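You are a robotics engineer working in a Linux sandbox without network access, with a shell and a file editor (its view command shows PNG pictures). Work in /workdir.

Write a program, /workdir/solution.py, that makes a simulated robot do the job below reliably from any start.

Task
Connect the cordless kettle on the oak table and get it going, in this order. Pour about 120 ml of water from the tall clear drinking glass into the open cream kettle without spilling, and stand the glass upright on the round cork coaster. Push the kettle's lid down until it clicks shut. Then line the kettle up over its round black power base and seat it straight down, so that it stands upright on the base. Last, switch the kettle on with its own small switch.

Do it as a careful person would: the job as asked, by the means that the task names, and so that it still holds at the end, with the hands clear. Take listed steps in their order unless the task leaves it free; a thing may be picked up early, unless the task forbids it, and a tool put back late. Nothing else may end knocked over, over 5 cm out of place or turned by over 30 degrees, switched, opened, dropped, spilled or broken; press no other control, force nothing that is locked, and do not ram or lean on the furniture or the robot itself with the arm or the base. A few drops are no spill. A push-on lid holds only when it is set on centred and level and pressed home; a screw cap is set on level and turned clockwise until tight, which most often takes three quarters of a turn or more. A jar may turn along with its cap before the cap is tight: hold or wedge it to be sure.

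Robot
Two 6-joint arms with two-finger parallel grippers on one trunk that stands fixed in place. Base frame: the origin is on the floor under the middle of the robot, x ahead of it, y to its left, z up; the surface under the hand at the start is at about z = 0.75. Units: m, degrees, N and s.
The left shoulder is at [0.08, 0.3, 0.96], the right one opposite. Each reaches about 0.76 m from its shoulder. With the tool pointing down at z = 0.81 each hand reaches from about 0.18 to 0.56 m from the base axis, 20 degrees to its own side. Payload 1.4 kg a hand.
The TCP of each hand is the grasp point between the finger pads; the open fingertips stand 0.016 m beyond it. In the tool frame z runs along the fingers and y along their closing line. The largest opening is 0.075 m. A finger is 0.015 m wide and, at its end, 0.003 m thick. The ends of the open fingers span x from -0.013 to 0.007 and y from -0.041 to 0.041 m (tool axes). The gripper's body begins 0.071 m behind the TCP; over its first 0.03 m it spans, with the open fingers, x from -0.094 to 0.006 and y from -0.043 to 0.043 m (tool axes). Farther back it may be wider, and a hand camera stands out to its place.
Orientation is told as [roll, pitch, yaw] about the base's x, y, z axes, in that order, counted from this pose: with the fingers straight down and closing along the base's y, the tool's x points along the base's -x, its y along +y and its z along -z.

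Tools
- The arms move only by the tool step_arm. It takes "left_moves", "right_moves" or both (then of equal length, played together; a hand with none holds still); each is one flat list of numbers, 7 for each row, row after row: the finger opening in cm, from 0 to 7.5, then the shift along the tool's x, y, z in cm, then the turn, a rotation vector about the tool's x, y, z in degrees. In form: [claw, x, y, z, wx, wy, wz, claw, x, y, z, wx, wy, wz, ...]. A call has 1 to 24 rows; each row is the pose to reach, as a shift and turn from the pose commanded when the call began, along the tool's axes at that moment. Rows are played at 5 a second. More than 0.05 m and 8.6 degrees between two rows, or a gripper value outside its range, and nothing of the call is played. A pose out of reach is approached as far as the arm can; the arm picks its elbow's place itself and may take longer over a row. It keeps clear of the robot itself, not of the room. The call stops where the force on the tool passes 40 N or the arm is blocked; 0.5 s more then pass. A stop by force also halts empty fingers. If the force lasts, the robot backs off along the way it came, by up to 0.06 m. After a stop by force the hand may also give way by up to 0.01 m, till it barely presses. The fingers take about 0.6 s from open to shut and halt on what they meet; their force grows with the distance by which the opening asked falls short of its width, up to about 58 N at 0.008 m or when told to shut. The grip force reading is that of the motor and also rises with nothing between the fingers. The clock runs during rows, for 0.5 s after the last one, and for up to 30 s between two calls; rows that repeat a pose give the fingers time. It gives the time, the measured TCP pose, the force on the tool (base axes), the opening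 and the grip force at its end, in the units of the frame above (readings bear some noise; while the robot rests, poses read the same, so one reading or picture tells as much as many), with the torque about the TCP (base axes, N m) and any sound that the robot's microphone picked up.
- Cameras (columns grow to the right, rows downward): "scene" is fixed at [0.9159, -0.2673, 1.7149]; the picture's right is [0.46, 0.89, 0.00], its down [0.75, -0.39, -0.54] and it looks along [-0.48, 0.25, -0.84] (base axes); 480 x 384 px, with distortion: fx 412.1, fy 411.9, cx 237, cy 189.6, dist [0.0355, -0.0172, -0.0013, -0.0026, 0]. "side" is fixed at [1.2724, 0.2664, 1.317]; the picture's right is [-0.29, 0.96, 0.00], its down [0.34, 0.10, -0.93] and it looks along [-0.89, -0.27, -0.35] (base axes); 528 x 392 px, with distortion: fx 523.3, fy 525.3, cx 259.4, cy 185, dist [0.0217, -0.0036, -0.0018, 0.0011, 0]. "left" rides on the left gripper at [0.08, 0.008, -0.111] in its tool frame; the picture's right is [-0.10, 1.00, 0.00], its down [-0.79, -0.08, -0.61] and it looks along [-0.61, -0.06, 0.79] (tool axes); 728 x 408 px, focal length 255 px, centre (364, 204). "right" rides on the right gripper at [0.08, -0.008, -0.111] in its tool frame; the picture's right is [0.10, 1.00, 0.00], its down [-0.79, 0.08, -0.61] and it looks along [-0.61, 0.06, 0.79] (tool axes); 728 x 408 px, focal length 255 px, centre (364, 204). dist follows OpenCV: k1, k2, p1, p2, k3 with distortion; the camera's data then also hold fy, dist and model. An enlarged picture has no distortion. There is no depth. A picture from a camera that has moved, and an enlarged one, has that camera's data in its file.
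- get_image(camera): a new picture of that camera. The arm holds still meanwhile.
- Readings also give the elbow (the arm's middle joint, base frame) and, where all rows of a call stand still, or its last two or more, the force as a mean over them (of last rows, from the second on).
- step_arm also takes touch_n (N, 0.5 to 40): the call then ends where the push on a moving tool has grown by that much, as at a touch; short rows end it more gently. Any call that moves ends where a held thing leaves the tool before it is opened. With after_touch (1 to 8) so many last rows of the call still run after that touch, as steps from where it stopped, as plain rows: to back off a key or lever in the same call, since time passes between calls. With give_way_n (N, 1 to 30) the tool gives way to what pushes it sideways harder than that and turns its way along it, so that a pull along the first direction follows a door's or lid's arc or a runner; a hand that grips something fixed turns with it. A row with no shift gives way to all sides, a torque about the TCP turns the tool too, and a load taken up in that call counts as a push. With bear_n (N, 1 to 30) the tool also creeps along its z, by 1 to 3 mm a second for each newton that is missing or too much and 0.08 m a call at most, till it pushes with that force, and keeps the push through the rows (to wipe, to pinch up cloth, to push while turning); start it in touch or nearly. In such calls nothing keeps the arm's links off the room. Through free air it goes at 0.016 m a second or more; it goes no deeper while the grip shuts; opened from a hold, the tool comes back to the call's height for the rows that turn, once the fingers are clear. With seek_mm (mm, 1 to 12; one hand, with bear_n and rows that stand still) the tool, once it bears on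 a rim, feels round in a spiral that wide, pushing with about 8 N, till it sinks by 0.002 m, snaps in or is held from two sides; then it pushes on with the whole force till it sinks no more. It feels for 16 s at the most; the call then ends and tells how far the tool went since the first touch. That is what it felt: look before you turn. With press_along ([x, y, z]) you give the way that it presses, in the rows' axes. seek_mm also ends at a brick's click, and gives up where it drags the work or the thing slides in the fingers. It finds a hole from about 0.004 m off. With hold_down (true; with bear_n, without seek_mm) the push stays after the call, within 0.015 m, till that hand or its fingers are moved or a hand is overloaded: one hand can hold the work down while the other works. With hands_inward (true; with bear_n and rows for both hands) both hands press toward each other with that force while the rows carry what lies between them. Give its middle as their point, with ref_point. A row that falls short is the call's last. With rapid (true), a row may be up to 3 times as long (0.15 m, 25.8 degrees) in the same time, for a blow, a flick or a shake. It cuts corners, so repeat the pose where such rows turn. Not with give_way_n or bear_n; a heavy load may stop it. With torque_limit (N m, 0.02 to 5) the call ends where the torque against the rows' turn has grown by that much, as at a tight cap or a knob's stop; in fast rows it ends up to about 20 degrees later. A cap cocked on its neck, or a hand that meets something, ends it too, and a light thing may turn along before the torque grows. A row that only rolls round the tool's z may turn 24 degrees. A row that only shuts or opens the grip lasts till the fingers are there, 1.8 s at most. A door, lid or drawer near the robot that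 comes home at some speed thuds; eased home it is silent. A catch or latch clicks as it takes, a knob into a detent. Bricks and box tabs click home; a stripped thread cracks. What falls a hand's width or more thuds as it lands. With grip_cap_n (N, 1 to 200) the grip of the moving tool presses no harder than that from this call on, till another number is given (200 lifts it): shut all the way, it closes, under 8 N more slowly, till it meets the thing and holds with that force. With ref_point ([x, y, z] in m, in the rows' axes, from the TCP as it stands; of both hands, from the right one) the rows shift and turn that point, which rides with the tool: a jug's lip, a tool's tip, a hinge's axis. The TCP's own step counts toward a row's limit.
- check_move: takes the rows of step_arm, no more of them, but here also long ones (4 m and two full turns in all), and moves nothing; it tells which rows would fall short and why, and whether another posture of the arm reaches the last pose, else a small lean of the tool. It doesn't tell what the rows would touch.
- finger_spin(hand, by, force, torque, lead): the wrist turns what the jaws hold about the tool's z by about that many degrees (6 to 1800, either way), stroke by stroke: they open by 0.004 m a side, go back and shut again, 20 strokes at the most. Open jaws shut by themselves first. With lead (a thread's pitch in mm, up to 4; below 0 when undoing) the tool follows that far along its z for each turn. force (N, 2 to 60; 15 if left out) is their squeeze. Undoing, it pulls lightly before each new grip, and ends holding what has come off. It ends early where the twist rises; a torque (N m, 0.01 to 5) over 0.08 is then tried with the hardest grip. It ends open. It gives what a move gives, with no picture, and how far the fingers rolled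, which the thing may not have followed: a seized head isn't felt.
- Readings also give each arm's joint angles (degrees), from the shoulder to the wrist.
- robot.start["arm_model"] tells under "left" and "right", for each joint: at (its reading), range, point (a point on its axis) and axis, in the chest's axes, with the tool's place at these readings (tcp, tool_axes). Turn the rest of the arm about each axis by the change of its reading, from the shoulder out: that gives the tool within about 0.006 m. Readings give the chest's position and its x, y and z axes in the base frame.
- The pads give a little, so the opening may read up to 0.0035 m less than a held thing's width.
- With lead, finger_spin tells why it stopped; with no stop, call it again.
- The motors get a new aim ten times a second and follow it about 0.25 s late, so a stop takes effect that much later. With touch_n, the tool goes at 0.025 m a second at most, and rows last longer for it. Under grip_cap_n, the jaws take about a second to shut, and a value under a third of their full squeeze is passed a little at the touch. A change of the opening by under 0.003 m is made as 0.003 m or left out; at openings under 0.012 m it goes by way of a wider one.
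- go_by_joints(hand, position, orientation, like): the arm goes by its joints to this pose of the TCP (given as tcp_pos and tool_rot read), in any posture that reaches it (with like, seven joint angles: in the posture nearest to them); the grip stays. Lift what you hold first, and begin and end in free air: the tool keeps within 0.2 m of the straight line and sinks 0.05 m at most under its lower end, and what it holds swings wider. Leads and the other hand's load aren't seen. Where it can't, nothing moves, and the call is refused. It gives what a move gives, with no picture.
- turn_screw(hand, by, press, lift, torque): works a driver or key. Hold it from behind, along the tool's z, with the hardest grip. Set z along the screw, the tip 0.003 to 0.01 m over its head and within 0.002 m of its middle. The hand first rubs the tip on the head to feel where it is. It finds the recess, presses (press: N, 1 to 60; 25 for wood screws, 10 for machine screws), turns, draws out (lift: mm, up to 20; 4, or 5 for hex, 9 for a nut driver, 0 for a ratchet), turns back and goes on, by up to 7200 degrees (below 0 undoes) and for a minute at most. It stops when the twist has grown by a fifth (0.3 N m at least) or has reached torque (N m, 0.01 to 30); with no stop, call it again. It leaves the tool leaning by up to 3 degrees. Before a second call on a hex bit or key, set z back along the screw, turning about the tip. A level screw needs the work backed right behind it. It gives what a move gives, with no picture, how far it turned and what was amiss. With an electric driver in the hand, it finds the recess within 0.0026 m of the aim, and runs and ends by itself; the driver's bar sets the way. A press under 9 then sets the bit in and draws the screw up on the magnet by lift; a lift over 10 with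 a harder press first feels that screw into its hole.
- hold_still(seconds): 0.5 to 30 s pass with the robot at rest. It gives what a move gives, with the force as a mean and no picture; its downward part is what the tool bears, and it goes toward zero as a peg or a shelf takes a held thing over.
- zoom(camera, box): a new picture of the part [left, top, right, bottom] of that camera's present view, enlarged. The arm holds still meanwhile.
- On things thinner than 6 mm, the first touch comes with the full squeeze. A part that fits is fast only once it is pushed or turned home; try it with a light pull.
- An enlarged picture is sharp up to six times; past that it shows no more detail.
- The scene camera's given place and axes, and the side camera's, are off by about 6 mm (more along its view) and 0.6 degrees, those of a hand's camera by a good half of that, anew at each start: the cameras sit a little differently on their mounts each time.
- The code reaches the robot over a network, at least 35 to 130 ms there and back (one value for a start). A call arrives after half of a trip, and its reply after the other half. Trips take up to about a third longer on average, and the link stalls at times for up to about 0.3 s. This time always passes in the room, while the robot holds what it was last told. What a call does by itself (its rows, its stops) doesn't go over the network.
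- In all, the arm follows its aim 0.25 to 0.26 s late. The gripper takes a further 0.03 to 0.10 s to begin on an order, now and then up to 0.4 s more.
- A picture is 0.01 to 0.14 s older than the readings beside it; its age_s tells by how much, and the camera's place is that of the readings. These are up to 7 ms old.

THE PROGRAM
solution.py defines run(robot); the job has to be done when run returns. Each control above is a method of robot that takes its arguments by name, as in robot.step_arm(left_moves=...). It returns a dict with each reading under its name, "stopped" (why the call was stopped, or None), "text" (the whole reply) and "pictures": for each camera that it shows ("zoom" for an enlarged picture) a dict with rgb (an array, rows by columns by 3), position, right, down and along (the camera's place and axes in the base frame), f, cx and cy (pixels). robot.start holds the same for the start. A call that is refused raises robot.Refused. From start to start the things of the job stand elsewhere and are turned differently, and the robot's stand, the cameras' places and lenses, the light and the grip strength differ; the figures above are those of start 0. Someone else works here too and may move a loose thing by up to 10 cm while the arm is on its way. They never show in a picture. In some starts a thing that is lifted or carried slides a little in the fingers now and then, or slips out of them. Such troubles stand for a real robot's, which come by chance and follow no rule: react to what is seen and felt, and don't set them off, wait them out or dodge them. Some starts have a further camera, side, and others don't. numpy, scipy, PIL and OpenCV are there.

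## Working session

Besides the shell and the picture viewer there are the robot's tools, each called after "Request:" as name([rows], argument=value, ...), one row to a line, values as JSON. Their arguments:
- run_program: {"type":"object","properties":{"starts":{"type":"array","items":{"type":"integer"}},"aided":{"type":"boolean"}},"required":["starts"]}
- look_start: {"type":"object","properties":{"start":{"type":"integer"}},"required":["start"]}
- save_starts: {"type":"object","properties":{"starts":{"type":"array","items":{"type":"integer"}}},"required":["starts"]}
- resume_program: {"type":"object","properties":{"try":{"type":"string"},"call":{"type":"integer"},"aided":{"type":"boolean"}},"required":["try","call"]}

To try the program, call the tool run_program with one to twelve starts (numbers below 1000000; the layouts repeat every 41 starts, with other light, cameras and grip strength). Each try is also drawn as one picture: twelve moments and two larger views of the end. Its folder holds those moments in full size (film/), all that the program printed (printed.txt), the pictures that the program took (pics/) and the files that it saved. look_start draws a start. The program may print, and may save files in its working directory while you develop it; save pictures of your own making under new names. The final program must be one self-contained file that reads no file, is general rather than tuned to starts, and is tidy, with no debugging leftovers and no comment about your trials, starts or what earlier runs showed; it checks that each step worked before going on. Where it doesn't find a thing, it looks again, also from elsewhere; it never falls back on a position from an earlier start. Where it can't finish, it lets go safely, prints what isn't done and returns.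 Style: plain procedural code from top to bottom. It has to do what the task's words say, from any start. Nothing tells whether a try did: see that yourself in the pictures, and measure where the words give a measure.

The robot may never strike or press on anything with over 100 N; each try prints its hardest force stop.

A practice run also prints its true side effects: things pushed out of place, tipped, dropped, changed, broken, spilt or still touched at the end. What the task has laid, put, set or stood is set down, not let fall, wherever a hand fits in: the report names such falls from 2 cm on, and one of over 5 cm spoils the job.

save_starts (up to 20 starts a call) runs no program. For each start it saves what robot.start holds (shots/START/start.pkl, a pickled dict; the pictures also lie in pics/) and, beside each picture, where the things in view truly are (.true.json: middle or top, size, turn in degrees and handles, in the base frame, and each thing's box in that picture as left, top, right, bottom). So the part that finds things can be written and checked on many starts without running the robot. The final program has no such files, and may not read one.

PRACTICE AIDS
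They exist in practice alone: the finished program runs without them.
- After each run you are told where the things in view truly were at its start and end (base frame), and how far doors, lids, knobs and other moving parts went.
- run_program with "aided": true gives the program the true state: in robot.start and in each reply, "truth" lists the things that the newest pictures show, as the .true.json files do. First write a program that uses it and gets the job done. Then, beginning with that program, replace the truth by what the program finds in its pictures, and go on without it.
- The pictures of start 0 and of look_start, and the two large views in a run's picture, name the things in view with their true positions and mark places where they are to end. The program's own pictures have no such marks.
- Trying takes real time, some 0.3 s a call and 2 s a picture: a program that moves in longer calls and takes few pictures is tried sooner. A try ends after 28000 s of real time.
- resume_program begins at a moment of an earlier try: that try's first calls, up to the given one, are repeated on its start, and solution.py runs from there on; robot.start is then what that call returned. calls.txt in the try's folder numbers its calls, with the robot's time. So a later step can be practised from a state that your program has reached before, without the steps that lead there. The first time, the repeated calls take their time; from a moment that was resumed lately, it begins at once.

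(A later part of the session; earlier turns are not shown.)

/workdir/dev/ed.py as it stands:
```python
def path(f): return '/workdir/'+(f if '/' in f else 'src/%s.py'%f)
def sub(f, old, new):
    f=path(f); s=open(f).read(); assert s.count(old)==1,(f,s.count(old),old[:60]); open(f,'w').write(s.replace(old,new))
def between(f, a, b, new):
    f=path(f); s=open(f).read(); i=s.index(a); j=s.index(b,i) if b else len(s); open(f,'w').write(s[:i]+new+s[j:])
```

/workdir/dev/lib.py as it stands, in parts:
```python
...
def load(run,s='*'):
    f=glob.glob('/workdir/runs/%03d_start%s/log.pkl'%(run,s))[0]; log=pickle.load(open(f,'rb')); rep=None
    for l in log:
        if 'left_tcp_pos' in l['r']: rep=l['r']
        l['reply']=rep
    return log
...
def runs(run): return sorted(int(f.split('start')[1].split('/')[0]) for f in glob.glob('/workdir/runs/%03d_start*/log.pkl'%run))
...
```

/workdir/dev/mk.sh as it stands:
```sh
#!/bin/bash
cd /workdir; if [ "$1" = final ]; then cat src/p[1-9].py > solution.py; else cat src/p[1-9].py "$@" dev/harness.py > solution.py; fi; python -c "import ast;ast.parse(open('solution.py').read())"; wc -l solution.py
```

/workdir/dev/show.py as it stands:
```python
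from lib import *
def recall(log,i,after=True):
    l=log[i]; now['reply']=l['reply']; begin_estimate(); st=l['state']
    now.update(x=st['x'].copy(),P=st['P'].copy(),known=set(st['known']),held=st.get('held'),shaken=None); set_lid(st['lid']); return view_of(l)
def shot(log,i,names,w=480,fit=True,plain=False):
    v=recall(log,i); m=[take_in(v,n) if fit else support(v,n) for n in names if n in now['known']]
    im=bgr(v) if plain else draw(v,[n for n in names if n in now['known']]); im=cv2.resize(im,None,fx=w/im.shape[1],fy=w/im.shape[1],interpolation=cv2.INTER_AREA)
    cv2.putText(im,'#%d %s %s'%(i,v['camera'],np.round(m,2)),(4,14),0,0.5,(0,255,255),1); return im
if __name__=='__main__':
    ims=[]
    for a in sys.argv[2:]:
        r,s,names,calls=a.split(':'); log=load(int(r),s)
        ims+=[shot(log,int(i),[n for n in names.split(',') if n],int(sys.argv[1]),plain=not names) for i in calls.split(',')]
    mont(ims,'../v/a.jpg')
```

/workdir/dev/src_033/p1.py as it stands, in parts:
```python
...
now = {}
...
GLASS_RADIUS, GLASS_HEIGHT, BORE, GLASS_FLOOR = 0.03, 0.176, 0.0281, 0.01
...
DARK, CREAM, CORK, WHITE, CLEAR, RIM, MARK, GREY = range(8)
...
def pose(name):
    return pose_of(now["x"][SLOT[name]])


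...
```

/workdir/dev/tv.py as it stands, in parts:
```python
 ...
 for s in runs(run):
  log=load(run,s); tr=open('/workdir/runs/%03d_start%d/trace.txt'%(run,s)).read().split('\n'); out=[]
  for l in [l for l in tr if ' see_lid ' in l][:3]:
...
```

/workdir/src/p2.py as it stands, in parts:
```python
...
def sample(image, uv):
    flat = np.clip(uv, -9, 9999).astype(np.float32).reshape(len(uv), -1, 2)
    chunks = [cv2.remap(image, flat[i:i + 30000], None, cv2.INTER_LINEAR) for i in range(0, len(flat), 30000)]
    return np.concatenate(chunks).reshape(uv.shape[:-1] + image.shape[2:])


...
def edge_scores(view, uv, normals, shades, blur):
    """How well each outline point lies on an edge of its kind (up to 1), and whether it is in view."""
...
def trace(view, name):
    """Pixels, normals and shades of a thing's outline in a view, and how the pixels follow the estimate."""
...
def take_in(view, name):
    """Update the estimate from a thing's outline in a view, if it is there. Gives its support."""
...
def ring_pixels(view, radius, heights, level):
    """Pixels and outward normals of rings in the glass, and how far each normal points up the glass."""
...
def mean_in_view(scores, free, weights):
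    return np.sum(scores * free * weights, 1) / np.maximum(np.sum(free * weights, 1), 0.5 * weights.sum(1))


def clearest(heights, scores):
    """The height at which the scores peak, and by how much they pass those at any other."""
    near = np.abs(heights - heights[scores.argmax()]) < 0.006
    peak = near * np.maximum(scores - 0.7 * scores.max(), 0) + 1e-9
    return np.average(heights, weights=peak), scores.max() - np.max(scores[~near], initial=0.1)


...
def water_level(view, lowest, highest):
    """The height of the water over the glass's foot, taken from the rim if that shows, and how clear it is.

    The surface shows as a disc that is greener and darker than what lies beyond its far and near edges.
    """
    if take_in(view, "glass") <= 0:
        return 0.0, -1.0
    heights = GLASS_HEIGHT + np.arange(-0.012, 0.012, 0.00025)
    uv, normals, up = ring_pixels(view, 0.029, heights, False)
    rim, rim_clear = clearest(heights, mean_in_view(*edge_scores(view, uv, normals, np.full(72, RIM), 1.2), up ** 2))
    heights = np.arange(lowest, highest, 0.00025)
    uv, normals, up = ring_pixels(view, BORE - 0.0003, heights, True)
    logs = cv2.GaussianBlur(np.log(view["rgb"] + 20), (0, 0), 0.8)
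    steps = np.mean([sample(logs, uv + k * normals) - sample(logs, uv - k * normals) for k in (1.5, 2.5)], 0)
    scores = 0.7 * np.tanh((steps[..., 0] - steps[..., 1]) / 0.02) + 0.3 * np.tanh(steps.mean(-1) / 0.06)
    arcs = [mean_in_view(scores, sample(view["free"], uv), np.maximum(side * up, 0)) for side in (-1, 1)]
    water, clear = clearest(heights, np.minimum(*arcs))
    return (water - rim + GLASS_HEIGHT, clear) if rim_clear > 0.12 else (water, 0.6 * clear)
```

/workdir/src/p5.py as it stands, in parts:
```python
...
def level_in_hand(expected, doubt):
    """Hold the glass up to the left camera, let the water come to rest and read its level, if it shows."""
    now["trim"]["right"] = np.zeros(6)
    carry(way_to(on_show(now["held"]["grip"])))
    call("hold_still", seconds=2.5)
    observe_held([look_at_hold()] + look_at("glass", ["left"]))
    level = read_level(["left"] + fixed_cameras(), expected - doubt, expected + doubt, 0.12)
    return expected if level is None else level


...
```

View /workdir/v/a.jpg

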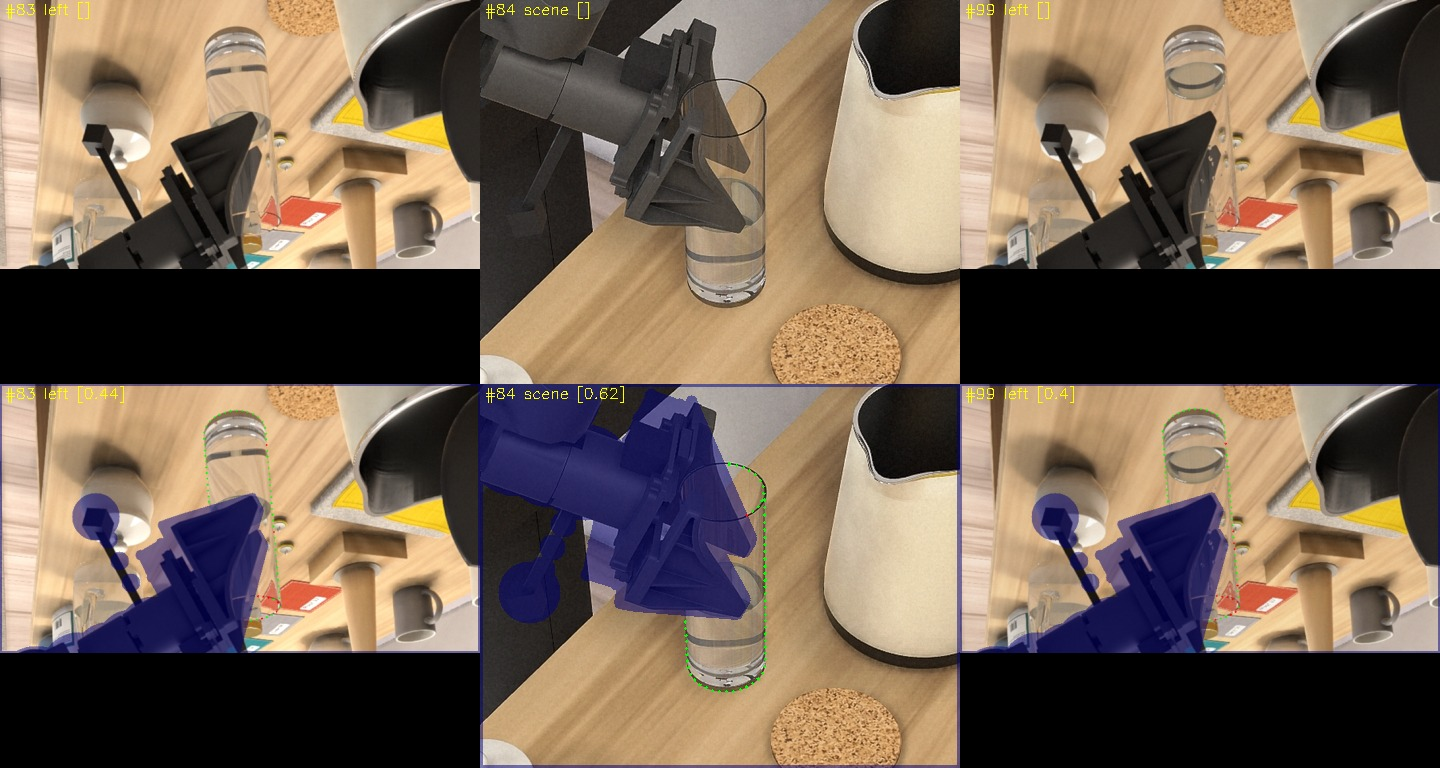

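```bash
cd /workdir/dev && cat > t_lev.py <<'E'
from show import *
import re
def parts(view,lowest,highest):
    z0=pose('glass')[2,3]
    m=take_in(view,'glass')
    if m<=0: return None
    heights = GLASS_HEIGHT + np.arange(-0.012, 0.012, 0.00025)
    uv, normals, up = ring_pixels(view, 0.029, heights, False)
    sc,fr=edge_scores(view, uv, normals, np.full(72, RIM), 1.2)
    rim, rim_clear = clearest(heights, mean_in_view(sc,fr, up ** 2))
    vis=np.average(fr[len(fr)//2],weights=up**2)
    heights = np.arange(lowest, highest, 0.00025)
    uv, normals, up = ring_pixels(view, BORE - 0.0003, heights, True)
    logs = cv2.GaussianBlur(np.log(view["rgb"] + 20), (0, 0), 0.8)
    steps = np.mean([sample(logs, uv + k * normals) - sample(logs, uv - k * normals) for k in (1.5, 2.5)], 0)
    scores = 0.7 * np.tanh((steps[..., 0] - steps[..., 1]) / 0.02) + 0.3 * np.tanh(steps.mean(-1) / 0.06)
    arcs = [mean_in_view(scores, sample(view["free"], uv), np.maximum(side * up, 0)) for side in (-1, 1)]
    water, clear = clearest(heights, np.minimum(*arcs))
    return water*1000,clear,(rim-GLASS_HEIGHT)*1000,rim_clear,vis,(pose('glass')[2,3]-z0)*1000
if __name__=='__main__':
  out=[]
  for run in map(int,sys.argv[2:]):
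    for s in runs(run):
      tr=open('/workdir/runs/%03d_start%d/trace.txt'%(run,s)).read()
      log=load(run,s)
      for m in re.finditer(r'#(\d+) \d+s water_level (\w+) (\S+) clear (\S+)',tr):
        i=int(m[1]); lv=float(m[3])
        if lv==0: continue
        nx=re.search(r'level_in_hand \S+ \(expected (\S+)\)',tr[m.end():m.end()+260])
        v=recall(log,i); held=bool(now['held'])
        ex=float(nx[1]) if nx and held else 80
        r=parts(v,*((ex-16)/1000,(ex+16)/1000) if held else (0.058,0.14))
        if r: out.append((run,s,i,m[2],held,ex)+r)
  pickle.dump(out,open(sys.argv[1],'wb'))
E
export OMP_NUM_THREADS=1 OPENBLAS_NUM_THREADS=1; (timeout 550 python t_lev.py /tmp/l1.pkl 27 29 41 > /tmp/a.txt 2>&1 & timeout 550 python t_lev.py /tmp/l2.pkl 31 32 34 > /tmp/b.txt 2>&1; wait); cat /tmp/a.txt /tmp/b.txt; python - <<'E'
import pickle,numpy as np
R=pickle.load(open('/tmp/l1.pkl','rb'))+pickle.load(open('/tmp/l2.pkl','rb'))
R=[r for r in R if r[7]>0.08]
print(len(R))
for held in (0,1):
  for cam in ('left','right','scene','side'):
    a=np.array([r[8] for r in R if r[4]==held and r[3]==cam and r[9]>0.12]); n=len([r for r in R if r[4]==held and r[3]==cam])
    if len(a): print(held,cam,n,len(a),np.percentile(a,[0,5,25,50,75,95,100]).round(1))
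for r in R:
    if abs(r[8])>3 and r[9]>0.12: print(r[:5],'exp %.1f water %.1f cl %.2f rim %.1f cl %.2f vis %.2f dz %.1f'%r[5:])
E
```

```text
Traceback (most recent call last):
  File "/workdir/dev/t_lev.py", line 32, in <module>
    r=parts(v,*((ex-16)/1000,(ex+16)/1000) if held else (0.058,0.14))
  File "/workdir/dev/t_lev.py", line 11, in parts
    vis=np.average(fr[len(fr)//2],weights=up**2)
TypeError: Axis must be specified when shapes of a and weights differ.
Traceback (most recent call last):
  File "/workdir/dev/t_lev.py", line 32, in <module>
    r=parts(v,*((ex-16)/1000,(ex+16)/1000) if held else (0.058,0.14))
  File "/workdir/dev/t_lev.py", line 11, in parts
    vis=np.average(fr[len(fr)//2],weights=up**2)
TypeError: Axis must be specified when shapes of a and weights differ.Traceback (most recent call last):
  File "<stdin>", line 2, in <module>
FileNotFoundError: [Errno 2] No such file or directory: '/tmp/l1.pkl'
```

```bash
cd /workdir/dev && sed -i 's/vis=np.average(fr\[len(fr)\/\/2\],weights=up\*\*2)/vis=np.average(fr,weights=up**2)/' t_lev.py && cat > t_lev2.py <<'E'
import pickle,numpy as np
R=pickle.load(open('/tmp/l1.pkl','rb'))+pickle.load(open('/tmp/l2.pkl','rb'))
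R=[r for r in R if r[7]>0.08]
print(len(R))
for held in (0,1):
  for cam in ('left','right','scene','side'):
    a=np.array([r[8] for r in R if r[4]==held and r[3]==cam and r[9]>0.12]); n=len([r for r in R if r[4]==held and r[3]==cam])
    if len(a): print(held,cam,n,len(a),np.percentile(a,[0,5,25,50,75,95,100]).round(1))
for r in R:
    if abs(r[8])>3 and r[9]>0.12: print(r[:5],'exp %.1f water %.1f cl %.2f rim %.1f cl %.2f vis %.2f dz %.1f'%r[5:])
E
export OMP_NUM_THREADS=1 OPENBLAS_NUM_THREADS=1; (timeout 550 python t_lev.py /tmp/l1.pkl 27 29 41 > /tmp/a.txt 2>&1 & timeout 550 python t_lev.py /tmp/l2.pkl 31 32 34 > /tmp/b.txt 2>&1; wait); tail -3 /tmp/a.txt /tmp/b.txt; python t_lev2.py
```

```text
255
0 left 2 2 [-0.4 -0.4 -0.4 -0.4 -0.4 -0.3 -0.3]
0 right 56 56 [-1.6 -1.3 -0.9 -0.6  0.1  0.6  0.9]
0 scene 2 1 [0.5 0.5 0.5 0.5 0.5 0.5 0.5]
1 left 184 66 [-1.9 -1.  -0.3  0.2  0.9  1.4 11. ]
1 scene 10 7 [-2.5 -1.9 -0.5 -0.   0.2  0.7  0.9]
(41, 130, 99, 'left', True) exp 38.2 water 34.9 cl 0.64 rim 11.0 cl 0.13 vis 0.45 dz -0.1tail: option used in invalid context -- 3
```

```bash
cd /workdir/dev && python - <<'E'
import pickle,numpy as np,collections
R=pickle.load(open('/tmp/l1.pkl','rb'))+pickle.load(open('/tmp/l2.pkl','rb'))
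by=collections.defaultdict(list)
for r in R: by[r[:2]].append(r)
D=collections.defaultdict(list)
for k,rs in by.items():
    st=[r for r in rs if not r[4] and r[7]>0.3]
    if not st: continue
    ref=st[0][6]-st[0][8]
    for r in rs:
        if r[4] and r[5]>70 and r[7]>0.08: D[r[3]].append((r[6]-ref,r[6]-(r[8] if r[9]>0.12 else 0)-ref,r[7]))
for c,d in D.items():
    d=np.array(d); print(c,len(d),'raw',np.percentile(d[:,0],[0,10,50,90,100]).round(1),'rimcorr',np.percentile(d[:,1],[0,10,50,90,100]).round(1),'clear',np.percentile(d[:,2],[0,10,50,90]).round(2))
a=np.array([(r[6]-r[5],r[7]) for r in R if r[4] and r[5]<60 and r[3]=='left']); print(len(a),np.percentile(a[:,0],[0,2,10,50,90,98,100]).round(1),np.percentile(a[:,1],[0,2,10,50]).round(2))
print([(r[:4],round(r[6]-r[5]),round(r[7],2)) for r in R if r[4] and r[5]<60 and (r[7]<0.2 or abs(r[6]-r[5])>7)])
E
```

```text
left 60 raw [-3.8 -0.8  0.5  1.1  1.6] rimcorr [-3.4 -0.4  0.4  1.1  1.6] clear [0.16 0.37 0.65 0.83]
scene 8 raw [-1.5 -1.4  0.1  0.7  1.2] rimcorr [-2.2 -1.7  0.3  0.8  1.2] clear [0.27 0.29 0.32 0.53]
126 [-7.2 -5.9 -5.  -0.8  2.2  8.6 11.9] [0.01 0.24 0.35 0.6 ]
[((27, 21, 72, 'left'), 12, np.float64(0.74)), ((27, 24, 69, 'left'), -3, np.float64(0.08)), ((27, 24, 70, 'scene'), -5, np.float64(0.17)), ((27, 24, 71, 'side'), 4, np.float64(-0.08)), ((27, 27, 91, 'left'), -1, np.float64(0.01)), ((29, 33, 105, 'left'), 12, np.float64(0.67)), ((41, 52, 109, 'left'), -7, np.float64(0.73)), ((41, 164, 108, 'scene'), -2, np.float64(0.01)), ((31, 5, 105, 'scene'), 0, np.float64(-0.1)), ((31, 5, 120, 'left'), 8, np.float64(0.33)), ((32, 22, 74, 'left'), -7, np.float64(0.48)), ((32, 32, 117, 'left'), 10, np.float64(0.74))]
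```

```bash
cd /workdir && cat > dev/e23.py <<'E'
from ed import *
sub('p2', '''    return (water - rim + GLASS_HEIGHT, clear) if rim_clear > 0.12 else (water, 0.6 * clear)''',
'''    if rim_clear > 0.12 + 20 * abs(rim - GLASS_HEIGHT):
        return water - rim + GLASS_HEIGHT, clear
    return water, 0.6 * clear''')
sub('p5', "expected + doubt, 0.12)", "expected + doubt, 0.16)")
E
(cd dev && python e23.py) && python - <<'E'
import cv2,numpy as np,json
ims=[]
for s in (0,14,20,25,31,3):
    im=cv2.imread('/workdir/shots/%d/pics/000_left.png'%s)[:270,280:728]; im=(255*(im/255.)**0.6).astype(np.uint8); cv2.putText(im,str(s),(4,20),0,0.7,(0,255,255),2); ims.append(im)
cv2.imwrite('/workdir/v/a.jpg',np.vstack([np.hstack(ims[:3]),np.hstack(ims[3:])]))
E
for s in 0 14 20 25 31 3 41 164 44; do for f in $(ls -d runs/0[234]*_start$s 2>/dev/null); do [ -f $f/trace.txt ] && grep "observe kettle" $f/trace.txt | tail -1 | sed "s|.*est|$f est|" | cut -c6-130; done; done | grep "foot 0.76"
```

```text
021_start0 est [0.435 0.362 0.77 ] y-116 t3.5 | true err [-1. -4.] foot 0.760 y-116 t4.0 age 0
021_start3 est [0.436 0.416 0.77 ] y-112 t2.8 | true err [1. 2.] foot 0.764 y-113 t2.0 age 0
031_start3 est [0.432 0.416 0.77 ] y-112 t2.9 | true err [-2.  2.] foot 0.763 y-112 t3.0 age 0
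041_start164 est [0.437 0.359 0.77 ] y-115 t3.9 | true err [ 0. -5.] foot 0.760 y-115 t4.0 age 0
```

View /workdir/v/a.jpg

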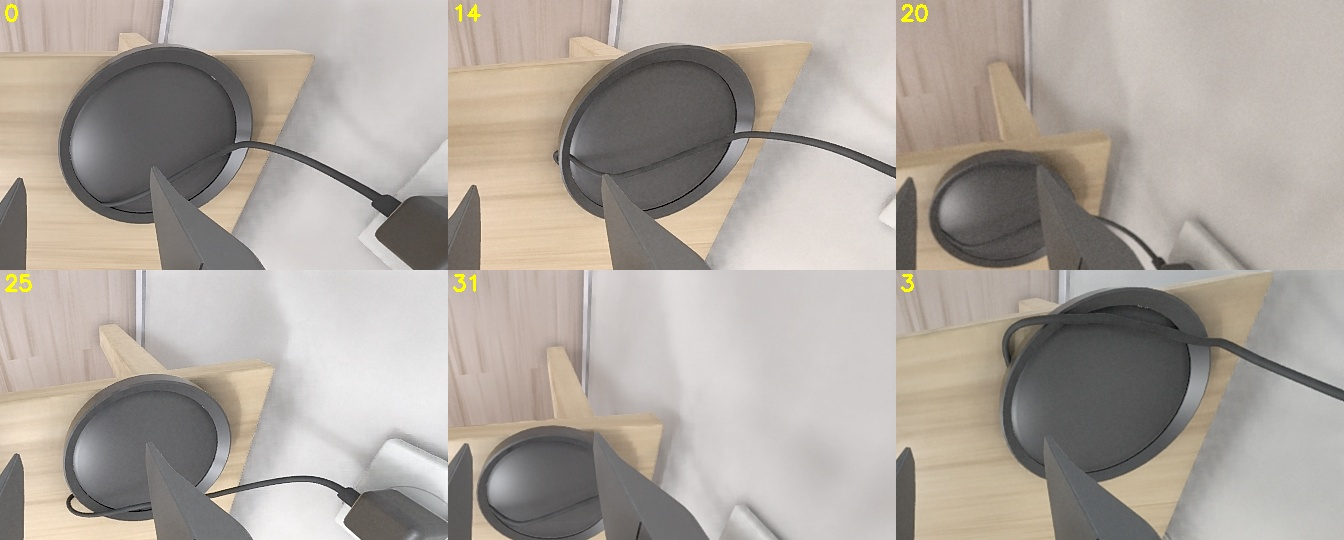

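```bash
cd /workdir && dev/mk.sh
```

```text
2014 solution.py
```

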